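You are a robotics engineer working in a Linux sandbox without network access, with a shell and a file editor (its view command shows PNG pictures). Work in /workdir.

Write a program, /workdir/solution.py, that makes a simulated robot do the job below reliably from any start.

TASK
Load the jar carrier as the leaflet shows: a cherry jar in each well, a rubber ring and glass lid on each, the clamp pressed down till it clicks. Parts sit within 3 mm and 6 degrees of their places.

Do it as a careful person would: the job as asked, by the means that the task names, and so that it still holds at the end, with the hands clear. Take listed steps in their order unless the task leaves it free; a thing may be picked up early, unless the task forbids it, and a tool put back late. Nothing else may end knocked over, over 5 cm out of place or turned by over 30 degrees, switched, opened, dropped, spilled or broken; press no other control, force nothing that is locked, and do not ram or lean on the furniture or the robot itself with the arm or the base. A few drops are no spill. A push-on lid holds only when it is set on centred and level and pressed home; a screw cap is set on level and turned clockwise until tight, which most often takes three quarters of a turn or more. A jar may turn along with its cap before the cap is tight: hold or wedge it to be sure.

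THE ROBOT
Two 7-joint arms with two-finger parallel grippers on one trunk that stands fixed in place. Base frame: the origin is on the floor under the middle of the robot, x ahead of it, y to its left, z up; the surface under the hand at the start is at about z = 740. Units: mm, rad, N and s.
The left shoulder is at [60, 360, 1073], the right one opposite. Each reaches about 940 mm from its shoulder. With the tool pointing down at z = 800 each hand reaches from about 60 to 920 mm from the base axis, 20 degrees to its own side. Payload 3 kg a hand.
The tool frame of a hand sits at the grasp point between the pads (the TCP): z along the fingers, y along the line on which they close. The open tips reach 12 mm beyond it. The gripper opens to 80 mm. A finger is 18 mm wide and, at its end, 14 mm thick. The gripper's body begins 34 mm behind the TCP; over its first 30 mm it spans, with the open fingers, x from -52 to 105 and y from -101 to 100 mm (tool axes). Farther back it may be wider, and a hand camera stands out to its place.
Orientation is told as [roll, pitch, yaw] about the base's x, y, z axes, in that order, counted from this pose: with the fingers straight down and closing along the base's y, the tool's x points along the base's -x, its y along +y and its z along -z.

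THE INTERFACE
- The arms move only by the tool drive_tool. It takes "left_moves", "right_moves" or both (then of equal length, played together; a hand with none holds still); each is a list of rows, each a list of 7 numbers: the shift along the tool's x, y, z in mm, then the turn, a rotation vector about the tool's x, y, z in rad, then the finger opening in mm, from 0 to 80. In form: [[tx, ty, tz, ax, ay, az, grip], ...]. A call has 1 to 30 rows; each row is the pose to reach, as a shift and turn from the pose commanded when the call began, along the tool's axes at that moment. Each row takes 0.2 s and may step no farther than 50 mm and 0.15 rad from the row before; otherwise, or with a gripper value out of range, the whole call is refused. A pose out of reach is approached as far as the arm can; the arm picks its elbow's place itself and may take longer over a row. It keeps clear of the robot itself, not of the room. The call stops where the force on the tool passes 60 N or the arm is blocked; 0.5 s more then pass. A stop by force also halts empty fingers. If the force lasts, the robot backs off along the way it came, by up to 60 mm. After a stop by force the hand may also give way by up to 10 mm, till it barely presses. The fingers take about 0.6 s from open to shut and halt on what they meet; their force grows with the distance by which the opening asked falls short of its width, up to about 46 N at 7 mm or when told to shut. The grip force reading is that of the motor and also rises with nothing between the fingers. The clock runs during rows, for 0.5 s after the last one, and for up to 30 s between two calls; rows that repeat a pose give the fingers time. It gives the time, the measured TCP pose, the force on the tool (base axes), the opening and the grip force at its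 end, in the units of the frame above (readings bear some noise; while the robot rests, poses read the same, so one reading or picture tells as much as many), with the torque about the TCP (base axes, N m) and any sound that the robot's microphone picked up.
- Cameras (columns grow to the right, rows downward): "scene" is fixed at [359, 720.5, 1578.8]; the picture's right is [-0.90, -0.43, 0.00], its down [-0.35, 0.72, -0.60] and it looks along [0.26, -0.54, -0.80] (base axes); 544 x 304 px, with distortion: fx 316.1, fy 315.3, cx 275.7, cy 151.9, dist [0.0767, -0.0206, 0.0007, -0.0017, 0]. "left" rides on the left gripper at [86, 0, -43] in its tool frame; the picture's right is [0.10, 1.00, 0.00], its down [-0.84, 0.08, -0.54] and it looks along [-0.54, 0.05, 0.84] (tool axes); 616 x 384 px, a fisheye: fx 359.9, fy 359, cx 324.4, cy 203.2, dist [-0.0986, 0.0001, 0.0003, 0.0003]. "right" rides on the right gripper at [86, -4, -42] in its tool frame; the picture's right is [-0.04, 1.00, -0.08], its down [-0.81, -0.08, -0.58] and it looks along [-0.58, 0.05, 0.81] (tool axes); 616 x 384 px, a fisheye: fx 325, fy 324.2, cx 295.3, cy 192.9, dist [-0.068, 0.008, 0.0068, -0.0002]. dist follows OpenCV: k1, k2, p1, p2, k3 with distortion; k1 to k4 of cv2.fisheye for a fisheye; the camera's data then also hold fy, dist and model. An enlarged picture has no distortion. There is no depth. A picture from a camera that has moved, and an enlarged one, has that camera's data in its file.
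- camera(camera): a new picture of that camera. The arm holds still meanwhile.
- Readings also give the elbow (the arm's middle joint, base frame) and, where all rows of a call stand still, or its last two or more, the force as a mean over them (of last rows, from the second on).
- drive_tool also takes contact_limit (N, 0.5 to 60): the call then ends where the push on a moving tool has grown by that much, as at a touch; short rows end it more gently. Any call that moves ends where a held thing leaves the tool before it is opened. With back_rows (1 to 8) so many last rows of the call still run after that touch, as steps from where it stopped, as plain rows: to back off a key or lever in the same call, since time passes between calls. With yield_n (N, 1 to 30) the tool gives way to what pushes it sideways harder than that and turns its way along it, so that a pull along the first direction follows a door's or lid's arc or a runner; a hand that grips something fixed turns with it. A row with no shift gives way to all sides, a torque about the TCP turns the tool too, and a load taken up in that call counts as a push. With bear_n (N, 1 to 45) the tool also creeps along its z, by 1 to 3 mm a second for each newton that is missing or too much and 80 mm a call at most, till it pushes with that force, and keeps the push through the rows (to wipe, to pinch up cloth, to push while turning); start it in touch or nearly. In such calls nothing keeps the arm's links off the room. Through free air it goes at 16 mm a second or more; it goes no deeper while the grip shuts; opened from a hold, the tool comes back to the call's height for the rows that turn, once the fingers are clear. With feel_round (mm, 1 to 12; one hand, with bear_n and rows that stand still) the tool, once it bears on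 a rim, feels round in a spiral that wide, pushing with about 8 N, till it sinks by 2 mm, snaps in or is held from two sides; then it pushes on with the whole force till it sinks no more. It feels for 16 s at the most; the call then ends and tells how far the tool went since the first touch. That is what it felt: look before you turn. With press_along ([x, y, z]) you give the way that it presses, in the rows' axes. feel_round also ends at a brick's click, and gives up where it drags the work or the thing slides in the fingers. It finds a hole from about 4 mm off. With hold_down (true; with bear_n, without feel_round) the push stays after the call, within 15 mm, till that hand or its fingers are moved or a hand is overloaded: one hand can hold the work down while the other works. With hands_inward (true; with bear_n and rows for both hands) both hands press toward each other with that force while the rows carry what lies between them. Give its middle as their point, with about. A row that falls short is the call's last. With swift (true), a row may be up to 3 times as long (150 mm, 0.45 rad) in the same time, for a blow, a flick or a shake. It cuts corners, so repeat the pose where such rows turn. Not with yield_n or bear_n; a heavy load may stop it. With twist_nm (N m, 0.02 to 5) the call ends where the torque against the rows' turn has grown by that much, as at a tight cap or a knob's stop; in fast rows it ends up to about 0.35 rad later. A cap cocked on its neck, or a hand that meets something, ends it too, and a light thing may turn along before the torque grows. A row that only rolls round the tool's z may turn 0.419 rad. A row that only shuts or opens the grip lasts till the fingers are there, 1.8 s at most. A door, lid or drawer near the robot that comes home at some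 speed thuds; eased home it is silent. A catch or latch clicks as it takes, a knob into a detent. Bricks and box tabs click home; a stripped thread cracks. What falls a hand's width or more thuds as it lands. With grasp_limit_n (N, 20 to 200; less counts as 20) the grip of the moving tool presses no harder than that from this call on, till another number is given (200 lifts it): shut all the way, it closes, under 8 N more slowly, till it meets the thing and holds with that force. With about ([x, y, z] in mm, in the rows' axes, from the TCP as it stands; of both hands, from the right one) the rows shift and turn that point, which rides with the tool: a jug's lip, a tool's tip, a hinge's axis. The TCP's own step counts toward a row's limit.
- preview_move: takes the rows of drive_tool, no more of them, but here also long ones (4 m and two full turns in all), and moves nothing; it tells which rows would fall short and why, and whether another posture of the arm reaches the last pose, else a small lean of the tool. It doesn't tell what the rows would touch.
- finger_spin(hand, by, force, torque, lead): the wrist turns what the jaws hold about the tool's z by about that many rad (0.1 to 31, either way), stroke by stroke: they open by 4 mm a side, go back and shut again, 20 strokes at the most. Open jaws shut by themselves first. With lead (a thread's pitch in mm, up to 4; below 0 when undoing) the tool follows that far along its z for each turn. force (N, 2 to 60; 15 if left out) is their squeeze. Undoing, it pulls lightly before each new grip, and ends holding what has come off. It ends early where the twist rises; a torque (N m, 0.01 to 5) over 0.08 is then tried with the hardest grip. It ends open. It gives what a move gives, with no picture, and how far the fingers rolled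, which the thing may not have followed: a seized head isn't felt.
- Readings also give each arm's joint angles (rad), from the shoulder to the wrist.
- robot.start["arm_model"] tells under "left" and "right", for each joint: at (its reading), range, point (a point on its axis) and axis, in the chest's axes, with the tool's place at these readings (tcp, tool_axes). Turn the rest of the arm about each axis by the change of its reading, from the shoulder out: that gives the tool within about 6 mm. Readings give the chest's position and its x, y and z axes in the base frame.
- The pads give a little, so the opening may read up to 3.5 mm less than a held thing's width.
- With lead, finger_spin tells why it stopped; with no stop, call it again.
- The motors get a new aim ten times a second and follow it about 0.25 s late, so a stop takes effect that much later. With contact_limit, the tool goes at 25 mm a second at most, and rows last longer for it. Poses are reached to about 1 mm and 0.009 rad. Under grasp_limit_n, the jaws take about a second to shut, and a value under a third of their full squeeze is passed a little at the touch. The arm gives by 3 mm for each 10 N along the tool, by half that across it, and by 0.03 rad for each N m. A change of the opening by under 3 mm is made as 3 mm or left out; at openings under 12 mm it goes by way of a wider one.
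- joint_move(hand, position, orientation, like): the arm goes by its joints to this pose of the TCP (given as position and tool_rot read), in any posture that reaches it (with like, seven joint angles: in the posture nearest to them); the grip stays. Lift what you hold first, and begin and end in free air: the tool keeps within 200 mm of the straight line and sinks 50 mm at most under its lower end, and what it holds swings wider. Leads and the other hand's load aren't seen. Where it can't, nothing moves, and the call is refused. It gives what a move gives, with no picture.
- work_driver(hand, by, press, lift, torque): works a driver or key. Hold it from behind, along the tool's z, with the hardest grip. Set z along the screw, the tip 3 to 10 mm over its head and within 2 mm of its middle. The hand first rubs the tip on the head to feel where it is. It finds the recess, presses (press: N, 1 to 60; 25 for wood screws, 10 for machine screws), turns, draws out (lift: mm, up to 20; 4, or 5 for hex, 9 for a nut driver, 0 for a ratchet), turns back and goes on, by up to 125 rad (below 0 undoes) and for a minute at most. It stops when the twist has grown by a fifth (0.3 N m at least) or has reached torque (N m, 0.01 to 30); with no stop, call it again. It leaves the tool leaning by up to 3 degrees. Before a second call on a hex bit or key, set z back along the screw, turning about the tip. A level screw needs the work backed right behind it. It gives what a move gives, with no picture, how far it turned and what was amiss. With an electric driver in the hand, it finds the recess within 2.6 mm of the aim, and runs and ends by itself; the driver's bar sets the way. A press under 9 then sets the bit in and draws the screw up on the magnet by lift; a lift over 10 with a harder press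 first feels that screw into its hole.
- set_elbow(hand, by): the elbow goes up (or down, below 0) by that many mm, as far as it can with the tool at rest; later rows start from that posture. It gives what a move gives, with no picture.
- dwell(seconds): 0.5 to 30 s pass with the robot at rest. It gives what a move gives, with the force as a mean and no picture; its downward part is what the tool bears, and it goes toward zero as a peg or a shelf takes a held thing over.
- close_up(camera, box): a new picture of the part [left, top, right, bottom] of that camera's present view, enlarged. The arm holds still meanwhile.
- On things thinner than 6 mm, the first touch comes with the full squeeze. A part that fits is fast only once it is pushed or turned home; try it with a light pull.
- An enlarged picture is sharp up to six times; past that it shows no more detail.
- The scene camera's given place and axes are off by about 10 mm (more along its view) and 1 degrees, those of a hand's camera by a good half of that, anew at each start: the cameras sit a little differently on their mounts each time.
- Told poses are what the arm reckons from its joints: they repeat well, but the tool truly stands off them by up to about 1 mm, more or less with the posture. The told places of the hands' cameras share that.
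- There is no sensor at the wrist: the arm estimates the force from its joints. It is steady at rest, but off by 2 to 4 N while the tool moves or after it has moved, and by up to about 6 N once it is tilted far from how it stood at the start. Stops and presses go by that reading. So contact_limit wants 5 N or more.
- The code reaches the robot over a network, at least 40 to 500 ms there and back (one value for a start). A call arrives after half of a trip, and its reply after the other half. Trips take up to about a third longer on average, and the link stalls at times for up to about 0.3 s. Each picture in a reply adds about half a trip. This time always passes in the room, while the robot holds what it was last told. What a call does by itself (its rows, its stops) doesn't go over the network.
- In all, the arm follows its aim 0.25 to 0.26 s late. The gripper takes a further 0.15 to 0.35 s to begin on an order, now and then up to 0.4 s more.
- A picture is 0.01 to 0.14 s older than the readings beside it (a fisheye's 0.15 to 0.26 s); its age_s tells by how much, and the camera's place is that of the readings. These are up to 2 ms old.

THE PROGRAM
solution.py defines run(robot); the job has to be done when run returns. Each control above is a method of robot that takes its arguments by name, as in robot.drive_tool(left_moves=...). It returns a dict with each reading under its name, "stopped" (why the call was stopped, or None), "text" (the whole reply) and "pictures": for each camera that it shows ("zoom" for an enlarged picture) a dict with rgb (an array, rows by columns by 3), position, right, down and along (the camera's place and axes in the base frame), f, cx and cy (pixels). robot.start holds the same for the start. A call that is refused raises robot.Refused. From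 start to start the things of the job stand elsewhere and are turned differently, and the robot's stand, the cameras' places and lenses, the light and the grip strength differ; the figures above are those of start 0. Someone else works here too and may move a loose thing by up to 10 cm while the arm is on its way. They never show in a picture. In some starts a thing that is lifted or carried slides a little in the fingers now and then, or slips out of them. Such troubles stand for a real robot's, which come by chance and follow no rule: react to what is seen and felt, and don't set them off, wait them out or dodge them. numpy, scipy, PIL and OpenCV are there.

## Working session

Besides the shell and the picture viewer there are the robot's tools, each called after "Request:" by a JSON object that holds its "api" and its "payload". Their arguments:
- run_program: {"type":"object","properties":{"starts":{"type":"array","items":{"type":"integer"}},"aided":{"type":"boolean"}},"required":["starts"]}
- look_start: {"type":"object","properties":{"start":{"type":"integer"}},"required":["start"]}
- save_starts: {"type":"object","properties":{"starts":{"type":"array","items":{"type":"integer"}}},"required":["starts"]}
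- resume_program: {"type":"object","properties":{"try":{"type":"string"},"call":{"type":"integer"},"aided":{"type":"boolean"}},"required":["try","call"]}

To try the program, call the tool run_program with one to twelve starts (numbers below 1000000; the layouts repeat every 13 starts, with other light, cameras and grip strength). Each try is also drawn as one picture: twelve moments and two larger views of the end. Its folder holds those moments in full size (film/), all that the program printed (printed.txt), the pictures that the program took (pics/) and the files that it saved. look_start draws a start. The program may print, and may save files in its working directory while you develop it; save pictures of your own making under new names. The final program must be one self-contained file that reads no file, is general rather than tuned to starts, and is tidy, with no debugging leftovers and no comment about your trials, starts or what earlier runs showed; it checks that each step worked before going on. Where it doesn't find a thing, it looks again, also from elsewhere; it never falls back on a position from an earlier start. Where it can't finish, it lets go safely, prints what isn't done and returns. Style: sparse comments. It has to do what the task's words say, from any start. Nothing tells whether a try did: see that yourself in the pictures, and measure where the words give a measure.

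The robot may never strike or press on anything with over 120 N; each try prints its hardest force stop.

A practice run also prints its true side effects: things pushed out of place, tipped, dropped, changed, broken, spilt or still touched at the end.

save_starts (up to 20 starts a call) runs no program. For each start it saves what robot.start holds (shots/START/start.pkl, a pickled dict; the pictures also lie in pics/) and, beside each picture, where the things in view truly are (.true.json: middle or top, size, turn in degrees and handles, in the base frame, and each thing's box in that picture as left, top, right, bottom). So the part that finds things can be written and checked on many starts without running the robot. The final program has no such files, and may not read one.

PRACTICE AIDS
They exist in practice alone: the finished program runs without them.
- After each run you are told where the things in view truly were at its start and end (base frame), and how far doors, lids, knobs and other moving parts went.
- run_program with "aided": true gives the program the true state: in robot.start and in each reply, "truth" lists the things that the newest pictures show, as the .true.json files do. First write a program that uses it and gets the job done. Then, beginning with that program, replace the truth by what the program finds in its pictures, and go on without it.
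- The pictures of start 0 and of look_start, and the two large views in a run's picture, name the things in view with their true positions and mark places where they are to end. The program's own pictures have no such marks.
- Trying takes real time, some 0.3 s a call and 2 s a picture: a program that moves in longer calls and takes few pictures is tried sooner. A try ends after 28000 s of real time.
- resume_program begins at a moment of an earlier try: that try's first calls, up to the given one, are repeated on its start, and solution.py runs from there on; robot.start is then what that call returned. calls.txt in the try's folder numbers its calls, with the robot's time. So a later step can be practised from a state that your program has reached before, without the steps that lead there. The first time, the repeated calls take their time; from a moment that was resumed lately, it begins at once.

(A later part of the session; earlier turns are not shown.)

```bash
cd /workdir && sed -n 1,420p solution.py
```

```text
"""Loads the jar carrier: a jar in each well, a ring and a lid on each jar, then the clamp."""
import contextlib
import copy
import itertools
import re
import warnings
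from collections import namedtuple

import cv2
import numpy as np
from scipy.spatial import Delaunay
from scipy.spatial.transform import Rotation

# Geometry

UP = np.array([0.0, 0.0, 1.0])
FLAT = np.array([1.0, 1.0, 0.0])
QUARTER = np.pi / 2


def turn(vector):
    return Rotation.from_rotvec(vector).as_matrix()


def unit(angle):
    return np.stack([np.cos(angle), np.sin(angle), np.zeros_like(angle)], -1)


def wrap(angle, period=2 * np.pi):
    return (angle + period / 2) % period - period / 2


def gap(a, b):
    return np.linalg.norm((a - b) * FLAT, axis=-1)


def tool_axes(roll=0.0, pitch=0.0, yaw=0.0):
    return Rotation.from_euler("xyz", [roll, pitch, yaw]).as_matrix() * [-1, 1, -1]


class Pose:
    def __init__(self, p, R=np.eye(3)):
        self.p, self.R = np.array(p, float), R

    def __call__(self, points):
        return points @ self.R.T + self.p

    def __matmul__(self, other):
        return Pose(self(other.p), self.R @ other.R)

    def inverse(self):
        return Pose(-self.p @ self.R, self.R.T)

    def shifted(self, shift):
        return Pose(self.p + shift, self.R)

    def raised(self, height):
        return self.shifted(height * UP)

    def levelled(self, level):
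        return self.raised(level - self.p[2])

    def spun(self, angle):
        return Pose(self.p, self.R @ turn(angle * UP))

    def nudged(self, change):
        return self @ Pose(change[:3], turn(change[3:]))

    def rotvec(self):
        return Rotation.from_matrix(self.R).as_rotvec()

    def tilt(self):
        return np.arccos(min(1.0, abs(self.R[2, 2])))

    def yaw(self):
        return np.arctan2(self.R[1, 0], self.R[0, 0])

    def near(self, other, distance, angle):
        step = self.inverse() @ other
        return np.linalg.norm(step.p) < distance and np.linalg.norm(step.rotvec()) < angle


# The parts, in mm from the middle of their foot, for a carrier 200 mm across

RED = np.array([1.0, -0.7, -0.3], np.float32)
GREY = np.array([-1.0, 0.3, 0.7], np.float32)
ANY = np.zeros(3)
WELLS = 61.8 * unit((np.arange(4) + 0.5) * QUARTER)
RING_WALL = 25.3


def circle(eye, r, z, colour=ANY, side=0, centre=0.0, count=90):
    """Edge points as place, outward normal and colour inside; side 1 keeps the half facing the eye."""
    out = unit(np.arange(count) * 2 * np.pi / count)
    points = r * out + z * UP + centre
    facing = np.sum((eye - points) * out, 1)
    return np.c_[points, out, np.tile(colour, (count, 1))][side * facing >= 0]


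def jar_edges(eye):
    return [circle(eye, 28, 62), circle(eye, 28, 55, side=1), circle(eye, 22.3, 62, side=1)]


def ring_edges(eye, foot=0):
    return [circle(eye, 28, foot, RED, 1), circle(eye, 28, foot + 2.7, RED, -1),
            circle(eye, 22.6, foot + 2.7, -RED, 1), circle(eye, 22.6, foot, -RED, -1)]


def ringed_jar_edges(eye):
    return [circle(eye, 28, 55, side=1), *ring_edges(eye, 62)]


def lid_edges(eye):
    return [circle(eye, 27.8, 13.8, count=140), circle(eye, 27.8, 0.2, side=1)]


def clamp_edges(eye):
    edges = [circle(eye, 66.9, 3, count=120), circle(eye, 56.7, 3, count=120), circle(eye, 13.75, 28, count=60)]
    for spoke in unit(np.arange(4) * QUARTER):
        for out in (np.cross(UP, spoke), np.cross(spoke, UP)):
            edges += [np.r_[r * spoke + 3.75 * out + 3 * UP, out, ANY] for r in range(22, 55, 2)]
    return edges


def plate_edges(eye):
    return [circle(eye, 99.1, 5, GREY, count=300)]


def carrier_edges(eye):
    edges = plate_edges(eye)
    for well in WELLS:
        edges += [circle(eye, 28.6, 18, centre=well, count=60), circle(eye, 26.9, 5, ANY, -1, well, 40),
                  circle(eye, 30.5, 5, ANY, 1, well, 40)]
    return edges


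def hoops(r, *heights):
    return np.vstack([r * unit(np.arange(0, 2 * np.pi, min(8 / r, 1))) + z * UP for z in heights])


# Colour at that height on the inside radii and not on the outside ones, with the least telling contrast.
Look = namedtuple("Look", "height colour inside outside contrast")


class Kind:
    """seat: height of its foot when loaded; entry: where it starts to engage; tips, width: the grip."""

    def __init__(self, name, edges, body, look, seat=0.0, entry=0.0, tips=0.0, width=0.0, fourfold=False):
        self.name, self.edges, self.body, self.look = name, edges, np.vstack(body), look
        self.seat, self.entry, self.tips, self.width, self.fourfold = seat, entry, tips, width, fourfold
        self.radius, _, self.height = self.body.max(0)


class Part:
    def __init__(self, kind, pose):
        self.kind, self.pose = kind, pose


JAR = Kind("jar", jar_edges, [hoops(28, 0, 20, 40, 62), hoops(21, 71.5)],
           Look(62, RED, [0], [25.5], 0.25), seat=5, entry=18, tips=46, width=55)
RING = Kind("ring", ring_edges, [hoops(28, 0, 3)],
            Look(2, RED, [25.5], [16, 35], 0.04), seat=67, entry=76.5, tips=1, width=5.5)
LID = Kind("lid", lid_edges, [hoops(28, 0, 14), hoops(14, 14)],
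           Look(14, GREY, [8, 20], [38], 0.06), seat=70, entry=76.5, tips=2, width=55)
LID_TOP = np.vstack([hoops(r, 14) for r in (8, 16, 24)])
CLAMP = Kind("clamp", clamp_edges, [hoops(67, 0, 3), hoops(14, 28)],
             Look(22, GREY, [4], [27], 0.25), seat=84, entry=122.5, tips=4, width=28, fourfold=True)
POST = np.vstack([hoops(8, *range(4, 85, 10)), hoops(4, 93, 103, 113, 123)])
CARRIER = Kind("carrier", carrier_edges, [hoops(100, 5), POST, *(hoops(31, 18) + well for well in WELLS)],
               Look(5, GREY, [35, 88], [114], 0.08), fourfold=True)
LEAFLET = np.array([(x, y, 290 - 2.76 * abs(x - 105)) for x in range(0, 211, 5) for y in range(-240, 241, 16)
                    if x <= 105 or abs(y) == 240])


# Vision

CELL = 2.5
POINTS_ALIKE = 10  # so many neighbouring edge points count as one measurement
NEAR, WIDE = (4, 2, 1.2, 1.2), (10, 5, 2.5, 1.2)
Fit = namedtuple("Fit", "pose scale quality")


def camera_pose(picture):
    axes = np.array([picture["right"], picture["down"], picture["along"]]).T
    return Pose(picture["position"], Rotation.from_matrix(axes).as_matrix())


def project(lens, camera, points):
    x, y, z = np.moveaxis((points - camera.p) @ camera.R, -1, 0)
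    if lens.get("model") == "fisheye":
        r = np.hypot(x, y) + 1e-9
        angle = np.arctan2(r, z)
        bent = angle * (1 + sum(k * angle ** (2 * i + 2) for i, k in enumerate(lens["dist"])))
        k = np.where(angle < 1.0, bent, 9.0) / r
    else:
        k = 1 / np.maximum(z, 1e-3)
    return np.stack([lens["cx"] + lens["f"] * k * x, lens["cy"] + lens.get("fy", lens["f"]) * k * y], -1)


class View:
    def __init__(self, arm, picture):
        self.arm, self.picture = arm, picture
        self.tool = camera_pose(picture) @ arm.told_mount.inverse()
        self.log = np.log(cv2.GaussianBlur(np.asarray(picture["rgb"], np.float32), (0, 0), 1.0) + 12)

    def camera(self):
        return self.tool @ self.arm.mount

    def project(self, points):
        return project(self.picture, self.camera(), points)

    def sample(self, uv):
        uv = np.clip(uv, -9, 9999).astype(np.float32)
        return cv2.remap(self.log, uv[..., 0], uv[..., 1], cv2.INTER_LINEAR, borderValue=(np.nan,) * 3)

    def colours(self, points):
        return self.sample(self.project(points))

    def without(self, bodies):
        """The same view with the outlines of these point sets blanked out."""
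        mask = np.zeros(self.log.shape[:2], np.uint8)
        for points in bodies:
            uv = self.project(points)
            uv /= np.maximum(1, np.abs(uv).max(1, keepdims=True) / 20000)
            cv2.fillPoly(mask, [cv2.convexHull(uv.astype(np.int32))], 1)
        view = copy.copy(self)
        view.log = np.where(mask[..., None], np.float32("nan"), self.log)
        return view


def trace(view, shape, pose, scale, reach):
    """Looks for each edge point within reach mm of where the pose puts it."""
    eye = view.camera().p
    edges = np.vstack(shape(pose.inverse()(eye) / scale))
    points, out = pose(edges[:, :3] * scale), edges[:, 3:6] @ pose.R.T
    uv = view.project(points)
    along = view.project(points + np.cross(pose.R[:, 2], out) * 0.1) - uv
    normal = along[:, ::-1] * [1, -1] / (np.linalg.norm(along, axis=1, keepdims=True) + 1e-9)
    normal *= np.sign(np.sum(normal * (view.project(points + out * 0.1) - uv), 1))[:, None]
    per_mm = view.picture["f"] / np.linalg.norm(points.mean(0) - eye)
    n = max(3, int(reach * per_mm))
    steps = np.arange(-n - 2, n + 3)
    line = uv[:, None] + steps[:, None] * normal[:, None]
    across = normal[:, None, ::-1] * [1, -1]
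    profile = sum(view.sample(line + k * across) for k in (-2, 0, 2)) / 3
    slope = profile[:, :-2] - profile[:, 2:]
    signed = np.einsum("nkc,nc->nk", slope, edges[:, 6:])
    response = np.where(edges[:, 6:].any(1)[:, None], signed, np.linalg.norm(slope, axis=2) / 2)
    seen = np.isfinite(response[:, n - 1:n + 4]).all(1)
    response = np.nan_to_num(response)
    best = np.argmax(response[:, 1:-1] * np.exp(-(steps[2:-2] / n) ** 2), 1) + 1
    a, b, c = (response[np.arange(len(best)), best + k] for k in (-1, 0, 1))
    offset = best - n - 1 + np.clip((c - a) / (2 * np.maximum(2 * b - a - c, 1e-6)), -1, 1)
    strong = seen & (b > 0.02)
    expected = max(seen.sum(), min(len(seen) / 4, 80))
    return edges[strong, :3], (uv + offset[:, None] * normal)[strong], normal[strong] / per_mm, expected


def fit(views, shape, pose, scale, spread, reaches, seeds=None):
    """Fits a shape to the edges in the views. spread tells how far x, y, z, the two tilts, the yaw,
    the scale and the six figures of the camera's mount may be off. The quality is the share of
    edge points that agree in the worst view."""
    spread = np.pad(np.array(spread, float), (0, 13 - len(spread)))
    free = np.diag(spread)[spread > 0]
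    arm, mount = views[0].arm, views[0].arm.mount

    def state(values):
        change = values @ free
        arm.mount = mount.nudged(change[7:])
        return pose.nudged(change[:6]), scale + change[6]

    def errors(values):
        at, size = state(values)
        return [np.sum((view.project(at(model * size)) - uv) * normal, 1)
                for view, (model, uv, normal, _) in zip(views, traces)]

    values = np.zeros(len(free))
    for step, reach in enumerate(reaches):
        if seeds and step == 0:
            traces = [trace(view, shape, seed, scale, 1.2) for view, seed in zip(views, seeds)]
        else:
            traces = [trace(view, shape, *state(values), reach) for view in views]
        error = np.concatenate(errors(values))
        slopes = np.array([np.concatenate(errors(values + d / 1000)) - error for d in np.eye(len(free))]) * 1000
        error -= values @ slopes
        for _ in range(15):
            weighted = slopes / ((reach / 6) ** 2 + (error + values @ slopes) ** 2) / POINTS_ALIKE
            values = -np.linalg.solve(weighted @ slopes.T + np.eye(len(free)), weighted @ error)
    quality = min(np.sum(np.abs(error) < 0.45) / found[3] for error, found in zip(errors(values), traces))
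    return Fit(*state(values), quality)


def fits(view, shape, guesses, scale, spread, reaches=NEAR):
    return [fit([view], shape, guess, scale, spread, reaches) for guess in guesses]


def best(candidates):
    return max(candidates, key=lambda found: found.quality, default=Fit(None, 1.0, 0.0))


def grid(centre, half_x, half_y):
    x, y = np.mgrid[-half_x:half_x:CELL, -half_y:half_y:CELL]
    return np.stack([x, y, 0 * x], -1) + centre


def likeness(view, kind, ground, scale):
    """How much each cell looks like the middle of a part, going by the colours all round it."""
    look = kind.look
    top = view.colours(ground + look.height * scale * UP) @ look.colour
    full = cv2.GaussianBlur(top, (9, 9), 4) if kind is JAR else cv2.dilate(top, None) if kind is RING else top
    bare = cv2.erode(top, None) if kind is JAR else top
    pad, (rows, cols) = 60, top.shape
    full, bare = (np.pad(image + 0 * top, pad, constant_values=np.nan) for image in (full, bare))

    def at(image, offset):
        i, j = pad + np.round(offset[:2] * scale / CELL).astype(int)
        return image[i:i + rows, j:j + cols]

    contrast = [np.min([at(full, r * u) for r in look.inside], 0) - np.max([at(bare, r * u) for r in look.outside], 0)
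                for u in unit(np.arange(16) * np.pi / 8)]
    return np.where(np.isnan(contrast).sum(0) > 2, np.nan, np.maximum(np.sort(contrast, 0)[3], 0))


def sightings(views, kind, ground, scale):
    """Likely places of a kind of part, best first, as the views agree on them."""
    maps = np.array([likeness(view, kind, ground, scale) for view in views])
    slack = cv2.getStructuringElement(cv2.MORPH_ELLIPSE, (9, 9) if len(views) > 1 else (1, 1))
    total = sum(cv2.GaussianBlur(cv2.dilate(np.nan_to_num(m), slack), (0, 0), 2.5) for m in maps)
    score = total / (cv2.GaussianBlur(np.isfinite(maps).sum(0).astype(np.float32), (0, 0), 8) + 0.5)
    while score.max() > (kind.look.contrast if len(views) > 1 else 0):
        place = ground[np.unravel_index(score.argmax(), score.shape)]
        yield place
        score[gap(ground, place) < 45] = 0


def search(view, kind, guess, scale, heights=(0,), depth=1.2, tilt=0.0, count=1):
    """Fits of a part that lies within some 40 mm of the guess, at about one of the heights above it."""
    guesses = []
    for level in (guess.raised(height) for height in heights):
        places = sightings([view], kind, grid(level.p, *[kind.radius + 55] * 2), scale)
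        guesses += [Pose(place, guess.R).spun(spin) for place in (level.p, *itertools.islice(places, count))
                    for spin in (np.arange(-3, 3) * QUARTER / 6 if kind.fourfold else [0.0])]
    spread = (10, 10, depth, tilt, tilt, 0.3 * kind.fourfold)
    return [found for reaches in (WIDE, NEAR) for found in fits(view, kind.edges, guesses, scale, spread, reaches)]


def genuine(view, kind, found):
    """An open jar with its ring has much the outline of a lid, but not its even colour."""
    return kind is not LID or np.nanstd(view.colours(found.pose(LID_TOP[None] * found.scale)) @ RED) < 0.14


def roughness(views, ground):
    """From 0 for bare table to 1 for cells in which most views show an edge."""
    maps = []
    for view in views:
        top = cv2.GaussianBlur(view.colours(ground + 6 * UP) @ np.float32([[1, 3], [0, -3], [0, 0]]), (5, 5), 1.0)
        slope = np.linalg.norm(np.dstack(np.gradient(top, axis=(0, 1))), axis=2)
        maps.append(cv2.dilate(np.nan_to_num(slope), None) + 0 * slope)
    return np.clip((np.nan_to_num(np.nanmedian(maps, 0), nan=1) - 0.025) / 0.025, 0, 1)


def find_leaflet(views, ground, carrier):
    """The middle of the leaflet's front edge: a pale strip with table before and beside it."""
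    wood = np.abs(gap(ground, carrier) - 150) < 30
    maps = [view.colours(ground) @ GREY for view in views]
    pale = np.nanmin([m - np.nanmedian(m[wood]) for m in maps if np.isfinite(m[wood]).mean() > 0.2], 0)
    pale = np.nan_to_num(np.clip(pale / 0.25, 0, 1), nan=0.5)
    patch, found = grid(0, 290, 290), []
    for heading in np.arange(-0.7, 0.7, 0.025):
        back, side = patch @ unit(heading), np.abs(patch @ unit(heading + QUARTER))
        zones = [(0 < back) & (back < 25) & (side < 190), (-25 < back) & (back < 0) & (side < 190),
                 (0 < back) & (back < 50) & (side > 235) & (side < 270)]
        kernel = sum(weight * zone / zone.sum() for weight, zone in zip((1.5, -1, -0.5), zones))
        score = cv2.filter2D(pale, -1, kernel, borderType=cv2.BORDER_REPLICATE)
        score[(ground - carrier) @ unit(heading) < 60] = -np.inf
        found.append((score.max(), Pose(ground[np.unravel_index(score.argmax(), score.shape)]).spun(heading)))
    return max(found, key=lambda entry: entry[0])[1]


# Arms

class Setback(Exception):
    """A step did not work; the job looks again and retries."""


# A held part: the tool's pose in the part's frame.
Hold = namedtuple("Hold", "kind grip scale")
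TIP = 12.0
SLIDE = 18.0  # how far a part may slide down in the fingers
ALOFT = 1100.0
HAND = [((-24, -102, -64), (24, 102, -34)), ((-33, -104, -105), (33, 104, -64)), ((-54, -18, -110), (0, 18, -42)),
        ((0, -20, -105), (107, 20, -28)), ((-60, -60, -290), (60, 60, -105))]


def finger_boxes(opening):
    return [np.sort([(-9, sign * opening / 2, back), (9, sign * (opening / 2 + thickness), front)], 0)
            for sign in (-1, 1) for thickness, back, front in ((15, -10, TIP), (22, -22, -10), (30, -34, -22))]


def corners(box):
    return np.array(list(itertools.product(*np.transpose(box))), float)


HAND_CORNERS = np.vstack([corners(box) for box in HAND])


class Arm:
    def __init__(self, robot, side, rest, lookouts):
        start = robot.start
        self.robot, self.side, self.sign = robot, side, 1 if side == "left" else -1
        self.shoulder = start["chest position"] + np.array(start["arm_model"][side]["point"][1]) @ start["chest axes"]
        self.rest, self.lookouts = Pose((*rest, ALOFT), tool_axes()), lookouts
        self.read(start)
        self.aim, self.opening = self.pose, 80.0
        self.hold, self.released, self.clicked = None, None, False
        self.lens = start["pictures"][side]
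        self.told_mount = self.mount = self.pose.inverse() @ camera_pose(self.lens)

    def read(self, reply):
        self.reply = reply
```

View /workdir/runs/037_start61104/film.png

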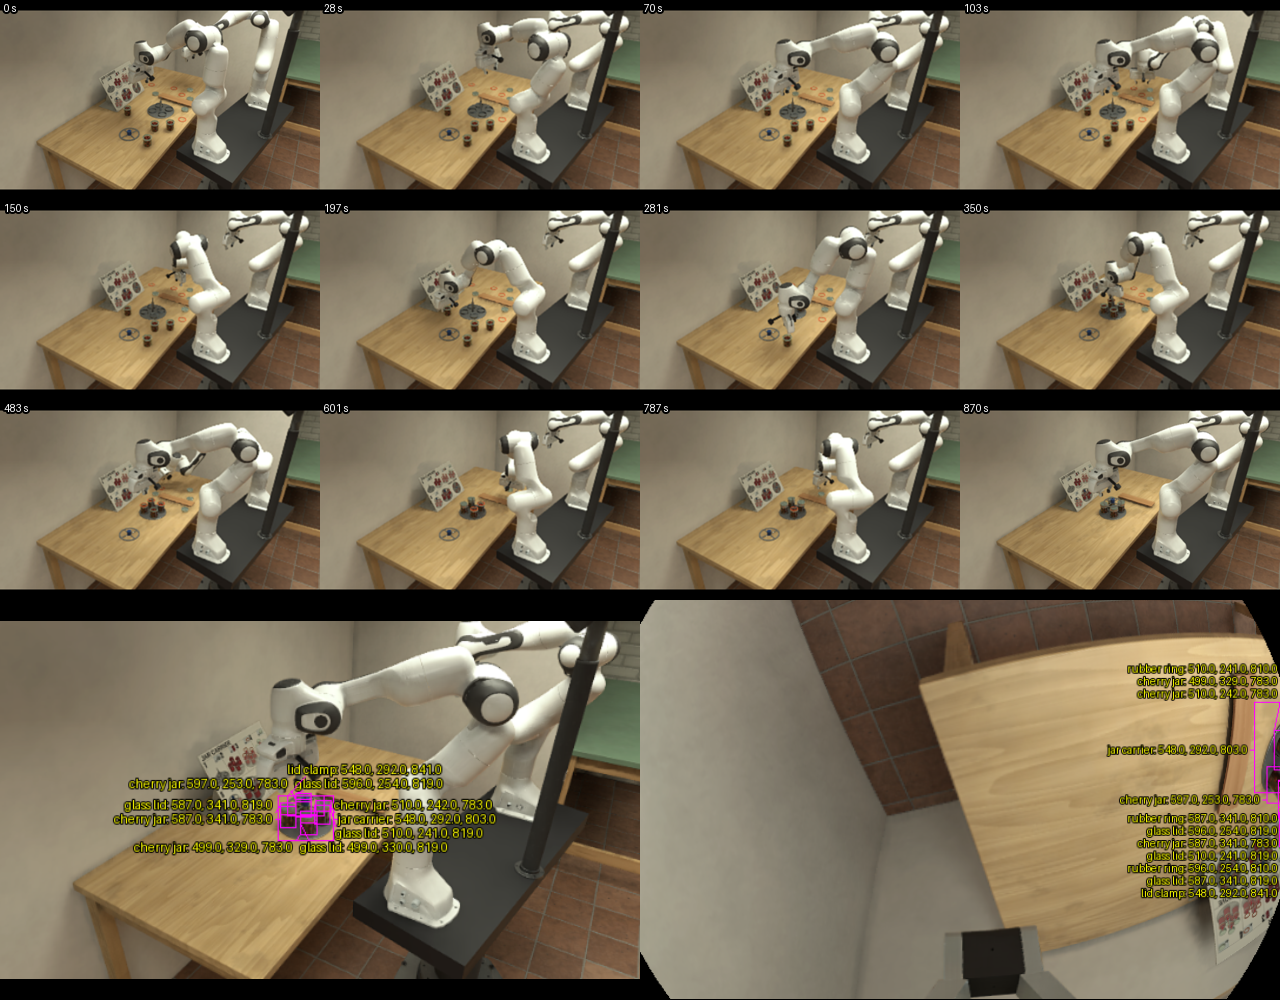

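```bash
cd /workdir && cmp dev/main.py solution.py && echo same && sed -n 420,830p solution.py
```

```text
same
        self.reply = reply
        self.pose = Pose(reply[self.side + "_position"], tool_axes(*reply[self.side + "_tool_rot"]))
        self.width = reply[self.side + "_grip_width"]

    def bearing(self, pose):
        x, y, _ = pose.p - self.shoulder
        return np.arctan2(y, x)

    def angles(self, pose):
        """Roll, pitch and yaw, the yaw unwrapped about the middle of the wrist's range, and that middle."""
        roll, pitch, yaw = Rotation.from_matrix(pose.R * [-1, 1, -1]).as_euler("xyz")
        easy = self.bearing(pose) - self.sign * np.pi / 4
        return np.array([roll, pitch, easy + wrap(yaw - easy)]), easy

    def wrist(self, tool):
        z = tool.R[:, 2]
        inward = np.cross(z, np.cross(self.shoulder - tool.p, z))
        return tool.p - 207 * z + 88 * inward / np.linalg.norm(inward)

    def reach(self, tool):
        """How far the wrist is from the shoulder, straight and over the ground."""
        wrist = self.wrist(tool)
        return np.linalg.norm(wrist - self.shoulder), gap(wrist, self.shoulder)

    def strain(self, tool):
        """A cost that grows toward the limits of the arm and is infinite beyond them."""
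        stretch, radius = self.reach(tool)
        if stretch > 719 or radius < 205:
            return np.inf
        angles, easy = self.angles(tool)
        twist = abs(angles[2] - easy)
        return np.inf if twist > 2.65 else max(0, stretch - 690, 225 - radius) / 2 + max(0, twist - 2) * 10

    def aloft(self, pose):
        """An easy pose high above the table, in the same direction."""
        return Pose(self.shoulder * FLAT + 520 * unit(self.bearing(pose)) + ALOFT * UP, tool_axes())

    def resting(self):
        return self.pose.near(self.rest, 10, 0.1)

    def twisted(self):
        return abs(self.reply[self.side + "_joint angles"][2]) > 1.3

    def gripping(self):
        return abs(self.width - self.hold.kind.width * self.hold.scale) < 3.8

    def load(self):
        """The held part's points in the tool's frame."""
        return self.hold.grip.inverse()(self.hold.kind.body * self.hold.scale)

    def room(self, tool, points, boxes):
        """The distance of the points from each of these boxes of the tool, and from the forearm."""
        low, high = np.transpose(boxes, (1, 0, 2))[:, :, None]
        local = tool.inverse()(points[gap(points, tool.p) < 150 + 250 * tool.tilt()])
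        hand = np.linalg.norm(np.maximum(np.maximum(low - local, local - high), 0), axis=2).min(1, initial=99)
        wrist = self.wrist(tool)
        back = (self.shoulder - wrist) / np.linalg.norm(self.shoulder - wrist)
        inner = np.cross(back, tool.R[:, 2])
        inner *= self.sign / np.linalg.norm(inner)
        balls = wrist + np.array([a * back + b * inner for a in (0, 50, 100, 150) for b in (0, 40, 78)])
        high_points = points[points[:, 2] > wrist[2] - 130]
        return np.append(hand, np.linalg.norm(high_points - balls[:, None], axis=2).min(initial=199) - 54)

    def route(self, start, goal, step):
        """Poses along the straight way, bent where that would leave the arm's range."""
        (a, _), (b, _) = self.angles(start), self.angles(goal)
        count = int(max(np.linalg.norm(goal.p - start.p) / step, np.abs(b - a).sum() / 0.14)) + 1
        stretches, radii = zip(self.reach(start), self.reach(goal))
        poses = []
        for share in np.arange(1, count + 1) / count:
            pose = Pose(start.p + share * (goal.p - start.p), tool_axes(*(a + share * (b - a))))
            stretch, radius = self.reach(pose)
            outward = max(min(250, *radii) - radius, 0) - max(stretch - max(700, *stretches), 0)
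            poses.append(pose.shifted(outward * unit(self.bearing(pose))))
        return poses

    def call(self, control, **arguments):
        try:
            reply = control(**arguments)
        except self.robot.Refused as refusal:
            raise Setback(f"a call for the {self.side} arm was refused: {refusal}") from None
        for sound in re.findall("snap|click|pop", reply["text"].partition("heard")[2]):
            self.clicked = sound != "pop"
        return reply

    def command(self, control, goal, **arguments):
        """Calls a control that is to end at the goal, and checks that a held part is still there."""
        self.read(self.call(control, **arguments))
        halted = self.reply["stopped"] or "out of reach" in self.reply["text"]
        self.aim = self.pose if halted else goal
        if self.hold and not self.gripping():
            self.release()
            raise Setback(f"the {self.released.kind.name} is not in the fingers")
        return not self.reply["stopped"] and (not halted or self.pose.near(goal, 3, 0.03))

    def drive(self, poses, **limits):
        """Runs through the poses and tells whether the last one was reached."""
        for first in range(0, len(poses), 30):
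            batch = poses[first:first + 30]
            steps = [self.aim.inverse() @ pose for pose in batch]
            rows = [np.r_[step.p, step.rotvec(), self.opening].tolist() for step in steps]
            if not self.command(self.robot.drive_tool, batch[-1], **{self.side + "_moves": rows}, **limits):
                return False
        return True

    def follow(self, poses):
        if not self.drive(poses + poses[-1:]) or not self.pose.near(poses[-1], 8, 0.05):
            self.aim = self.pose
            raise Setback(f"the {self.side} arm did not get there")

    def move(self, goal):
        self.follow(self.route(self.aim, goal, 30))

    def swing(self, goal):
        """Moves by the joints into the posture with the elbow up."""
        base = -self.sign * self.bearing(goal)
        if not self.command(self.robot.joint_move, goal, hand=self.side, position=goal.p.tolist(),
                            orientation=[0, 0, 0], like=[base, 0, 0, 2.2, 0, 1.0, base]):
            raise Setback(f"the {self.side} arm did not swing round")

    def raise_elbow(self):
        elbow, wrist = self.reply[self.side + "_elbow"] - self.shoulder, self.wrist(self.pose) - self.shoulder
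        if abs(np.cross(wrist, elbow)[2]) > 70 * gap(wrist, 0):
            self.command(self.robot.set_elbow, self.aim, hand=self.side, by=300)

    def lower(self, goal, step, force=8, beyond=0):
        """Goes to the goal, or beyond it, till a touch, making up for the arm's lag; gives the height left.
        An early touch counts once it is felt twice at one height."""
        foot, left = self.hold.grip.inverse().p if self.hold else TIP * UP, np.inf
        for _ in range(4):
            end = goal.shifted(self.aim(foot) - self.pose(foot)).raised(-beyond)
            self.drive(self.route(self.aim, end, step), contact_limit=force)
            before, left = left, self.pose.p[2] - goal.p[2]
            if not self.reply["stopped"] or left < 3 or before - left < 1.5:
                break
        return left

    def feel_round(self, goal):
        """Feels for the hole under a held part; gives the height left."""
        self.drive([self.aim] * 2, bear_n=8, feel_round=4)
        self.aim = self.pose
        return self.pose.p[2] - goal.p[2]

    def release(self):
        if self.hold:
            self.released, self.hold = Part(self.hold.kind, self.pose @ self.hold.grip.inverse()), None

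    def open(self, opening):
        self.release()
        self.opening = float(min(opening, 80))
        self.drive([self.aim] * 2)

    def shut(self, hold):
        self.opening = 0.0
        self.drive([self.aim] * 4, grasp_limit_n=20 if hold.kind is RING else 200)
        self.hold = hold

    def regain(self, hold):
        """Shuts the fingers after letting go; tells whether the part clung to one and is held again."""
        self.shut(hold)
        if not self.gripping():
            self.hold = None
        return self.hold is not None

    def look(self, centre=None, radius=0.0):
        """The whole picture, or an enlarged one round a point, with the fingers blanked out."""
        if centre is None:
            picture = self.call(self.robot.camera, camera=self.side)["pictures"][self.side]
        else:
            camera, size = self.pose @ self.mount, np.array(np.shape(self.lens["rgb"])[1::-1])
            middle = np.clip(project(self.lens, camera, centre), 20, size - 20)
            half = self.lens["f"] * radius / np.linalg.norm(centre - camera.p)
            box = np.clip([middle - half, middle + half], 0, size).astype(int).ravel().tolist()
            picture = self.call(self.robot.close_up, camera=self.side, box=box)["pictures"]["zoom"]
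        view = View(self, picture)
        return view.without(view.tool(corners(box + [[-2], [2]])) for box in finger_boxes(self.width))


# The job

Way = namedtuple("Way", "cost arm grip spin")
LEANS = (0.0, 0.15, 0.25, 0.35, 0.5, 0.65, 0.8)


def cheapest(ways):
    return min(ways, key=lambda way: way.cost, default=Way(np.inf, None, None, 0.0))


class Job:
    def __init__(self, robot):
        self.arms = [Arm(robot, "right", (380, -440), (-30, -360)),
                     Arm(robot, "left", (340, 570), (280, 600))]
        self.table, self.scale = 740.0, 1.0
        self.carrier = self.leaflet = self.ground = self.clutter = None
        self.loose, self.loaded, self.on_table, self.failed, self.missed = [], [], [], [], []
        self.surveys, self.calibrated, self.begun = 0, False, None

    # What stands where

    def seat(self, kind, well):
        return self.carrier @ Pose(((0 if well is None else WELLS[well]) + kind.seat * UP) * self.scale)

    def wanted(self, kind):
        return (1 if kind is CLAMP else 4) - sum(done is kind for done, _ in self.loaded)

    def body(self, kind, pose):
        return pose(kind.body * self.scale)

    def loaded_bodies(self):
        return [self.body(kind, self.seat(kind, well)) for kind, well in self.loaded]

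    def grounded(self, pose):
        return Pose(pose.p * FLAT + self.table * UP).spun(pose.yaw())

    def astray(self, part):
        """Whether a loose part lies on the carrier."""
        return gap(part.pose.p, self.carrier.p) < (CARRIER.radius + part.kind.radius - 13) * self.scale

    def obstacles(self, *but):
        if self.carrier is None:
            return np.empty((0, 3))
        return np.vstack([self.body(CARRIER, self.carrier), self.leaflet(LEAFLET), *self.loaded_bodies()]
                         + [self.body(part.kind, part.pose) for part in self.loose if part not in but])

    def survey(self):
        """Pictures of the whole table, from other places each time."""
        ahead, yaw = ((0, 0.0), (70, 0.3), (-40, -0.3))[self.surveys % 3]
        self.surveys += 1
        views = []
        for arm in self.arms:
            inner, outer = arm.lookouts
            for x, y, pitch in ((400, inner, 0.25), (560, inner, 0), (560, outer, 0), (400, outer, 0.25)):
                self.travel(arm, Pose((x + ahead, y, 1120), tool_axes(0, pitch, yaw)))
                views.append(arm.look())
        return views

    def take_stock(self, views):
        ground = grid((660, 180, self.table), 480, 780)
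        if not self.calibrated:
            place = next(sightings(views, CARRIER, ground, self.scale), None)
            if place is None:
                raise Setback("the carrier is not in sight")
            self.carrier, self.loose = Pose(place), []
        self.leaflet = find_leaflet(views, ground, self.carrier.p)
        clutter = roughness(views, ground)
        views = [view.without([self.leaflet(LEAFLET), *self.loaded_bodies()]) for view in views]
        self.loose = [part for part in self.loose if self.astray(part)]
        for kind in (JAR, CLAMP, RING, LID):
            places = (p for p in sightings(views, kind, ground, self.scale) if self.unclaimed(p))
            count = self.wanted(kind) + sum(part.kind is kind for part in self.missed)
            for place in itertools.islice(places, count):
                self.loose.append(Part(kind, Pose(place)))
        for part in self.loose + [Part(CARRIER, self.carrier)]:
            clutter[gap(ground, part.pose.p) < part.kind.radius * self.scale + 12] = 0
            self.on_table.append(part.pose.p[:2])
        self.ground, self.clutter = ground, cv2.GaussianBlur(clutter, (0, 0), 3)

    def unclaimed(self, place):
        back, side, _ = self.leaflet.inverse()(place)
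        return (back < -15 or abs(side) > 230) and all(gap(place, part.pose.p) > 40 for part in self.loose)

    # Planning

    def other(self, arm):
        return next(other for other in self.arms if other is not arm)

    @contextlib.contextmanager
    def trying(self, arm, tool):
        """Makes later plans avoid a tool pose at which a step went wrong."""
        try:
            yield
        except Setback:
            self.failed.append((arm, tool))
            raise

    def grips(self, kind, lean):
        height = kind.tips * self.scale + TIP * np.cos(lean) + 8 * np.sin(lean)
        return [Pose((0, side * RING_WALL * self.scale, height), tool_axes(pitch=lean))
                for side in ((-1, 1) if kind is RING else (0,))]

    def cost(self, arm, tool, opening, points):
        other, strain = self.other(arm), arm.strain(tool)
        if strain == np.inf or min(gap(tool.p, other.rest.p), gap(tool.p, other.shoulder)) < 330:
            return np.inf
        room = arm.room(tool, points, HAND + finger_boxes(opening))
        room = np.append(room, tool(HAND_CORNERS)[:, 2].min() - self.table)
        if room.min() < 1:
            return np.inf
        cost = strain + np.sum(np.maximum(15 - room, 0) ** 2) / 15
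        if tool.p[2] < self.table + 45:
            cells = (tool(np.outer([-1, 1], [0, opening / 2 + 14, 0])) - self.ground[0, 0]) / CELL
            rows, cols = np.clip(cells[:, :2], 0, np.array(self.clutter.shape) - 1).astype(int).T
            cost += 40 * self.clutter[rows, cols].sum()
        return cost + 40 * sum(who is arm and tool.near(pose, 30, 0.6) for who, pose in self.failed)

    def way(self, arm, place, grip, opening, points, square=False, extra=0.0):
        """The best turn of a grip about the place of a part; square allows quarter turns only."""
        ways = []
        for spin in np.arange(0, 2 * np.pi, QUARTER if square else QUARTER / 6):
            tool = place.spun(spin) @ grip
            cost = self.cost(arm, tool, opening, points)
            if cost < np.inf:
                swing = abs(arm.angles(tool)[0][2] - arm.angles(arm.aim)[0][2])
                ways.append(Way(extra + cost + 2 * np.sqrt(swing), arm, grip, spin))
        return cheapest(ways)

    def opening(self, kind, play):
        return kind.width * self.scale + play

    def seat_ways(self, kind, well):
        """The arms and grips that can seat a part, with the tool as upright as may be."""
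        seat, ways = self.seat(kind, well), []
        points = self.obstacles(*(part for part in self.loose if part.kind is kind and self.astray(part)))
        for lean in LEANS:
            extra = lean * (200 if kind in (RING, CLAMP) else 60)
            if extra < cheapest(ways).cost + 25:
                ways += [self.way(arm, seat, grip, self.opening(kind, 10), points, kind.fourfold, extra)
                         for arm in self.arms for grip in self.grips(kind, lean)]
        return [way for way in ways if way.cost < cheapest(ways).cost + 25]

    def direct_way(self, part, seat_ways):
        points = self.obstacles(part)
        picks = [self.way(way.arm, self.footing(part), way.grip, self.opening(part.kind, 16), points,
                          part.kind.fourfold) for way in seat_ways]
        return cheapest(pick._replace(cost=pick.cost + way.cost - cheapest(seat_ways).cost)
                        for pick, way in zip(picks, seat_ways))

    def any_way(self, place, grips, opening, points):
        """The best way to a place with either arm; grips gives the grips for a lean."""
        ways = []
        for lean in LEANS:
            extra = 25 + 40 * lean
            if extra < cheapest(ways).cost:
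                ways += [self.way(arm, place, grip, opening, points, extra=extra)
                         for arm in self.arms for grip in grips(lean)]
        return cheapest(ways)

    def pick_way(self, part, seat_ways):
        """The best way to pick a part up, and whether that hold can seat it."""
        way = direct = self.direct_way(part, seat_ways)
        if direct.cost > 25:
            way = cheapest([direct, self.any_way(self.footing(part), lambda lean: self.grips(part.kind, lean),
                                                 self.opening(part.kind, 16), self.obstacles(part))])
        return way, way is direct

    @staticmethod
    def footing(part):
        """A ring levels itself between the pads; other parts are gripped as they lean."""
        return Pose(part.pose.p) if part.kind is RING else part.pose

    def free_places(self, kind, near):
        """Bare spots of the table, best first."""
        radius = kind.radius * self.scale
        size = int((radius + 20) / CELL) * 2 + 1
        disc = cv2.getStructuringElement(cv2.MORPH_ELLIPSE, (size, size))
        clutter = cv2.filter2D(self.clutter, -1, disc / disc.sum())[::6, ::6].ravel()
        places = self.ground[::6, ::6].reshape(-1, 3)
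        inside = Delaunay(self.on_table, qhull_options="QJ").find_simplex(places[:, :2]) >= 0
        places, clutter = places[inside], clutter[inside]
        points = self.obstacles()
        room = np.array([gap(points, place).min() - radius for place in places])
        score = 300 * clutter + np.maximum(40 - room, 0) + gap(places, near) / 30
        return [Pose(places[i]) for i in np.argsort(score) if room[i] > 8]

    # Moving

    def park(self, arm):
        if not arm.resting():
            self.rise(arm)
            arm.swing(arm.rest)

    def rise(self, arm):
        if arm.pose.p[2] < ALOFT - 70:
            self.cross(arm, arm.aloft(arm.pose))

    def travel(self, arm, goal):
        self.park(self.other(arm))
        if arm.resting() or arm.twisted() and not arm.hold:
            self.rise(arm)
            arm.swing(arm.aloft(goal))
        self.cross(arm, goal)

    def cross(self, arm, goal):
        """Up, over and down; a held part stays as low as the things on its way allow."""
        points, boxes = self.obstacles(), HAND + finger_boxes(arm.width)
        if arm.hold:
            boxes = boxes + [(arm.load().min(0), arm.load().max(0) + SLIDE * UP)]
        poses, levels = [arm.aim] + arm.route(arm.aim, goal, 26), []
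        for pose in poses:
            level = self.table + 40 + arm.hold.grip.p[2] if arm.hold else max(self.table + 110, pose.p[2])
            while level < self.table + 340 and arm.room(pose.levelled(level), points, boxes).min() < 12:
                level += 10
            levels.append(level)
        levels[0], levels[-1] = max(levels[0], arm.aim.p[2]), max(levels[-1], goal.p[2])
        rows = np.arange(len(poses))
        levels = np.max(levels - 25 * np.maximum(np.abs(rows - rows[:, None]) - 1, 0), 1)
        path = [pose.levelled(level) for pose, level in zip(poses, levels)]
        arm.follow(arm.route(arm.aim, path[0], 30) + path + path[-1:] + arm.route(path[-1], goal, 30))
        arm.raise_elbow()

    # Getting the bearings

    def touch_table(self, arm):
        grip, points = Pose(TIP * UP, tool_axes()), self.obstacles()
        for place in self.free_places(LID, arm.shoulder + (480, -150 * arm.sign, 0)):
            way = self.way(arm, place, grip, 24, points)
            if way.cost < 10:
                tool = place.spun(way.spin) @ grip
                arm.open(24)
                self.travel(arm, tool.raised(100))
                if arm.lower(tool.raised(22), 5) < 3 and arm.lower(tool.raised(-25), 1.6, 6) > 3:
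```

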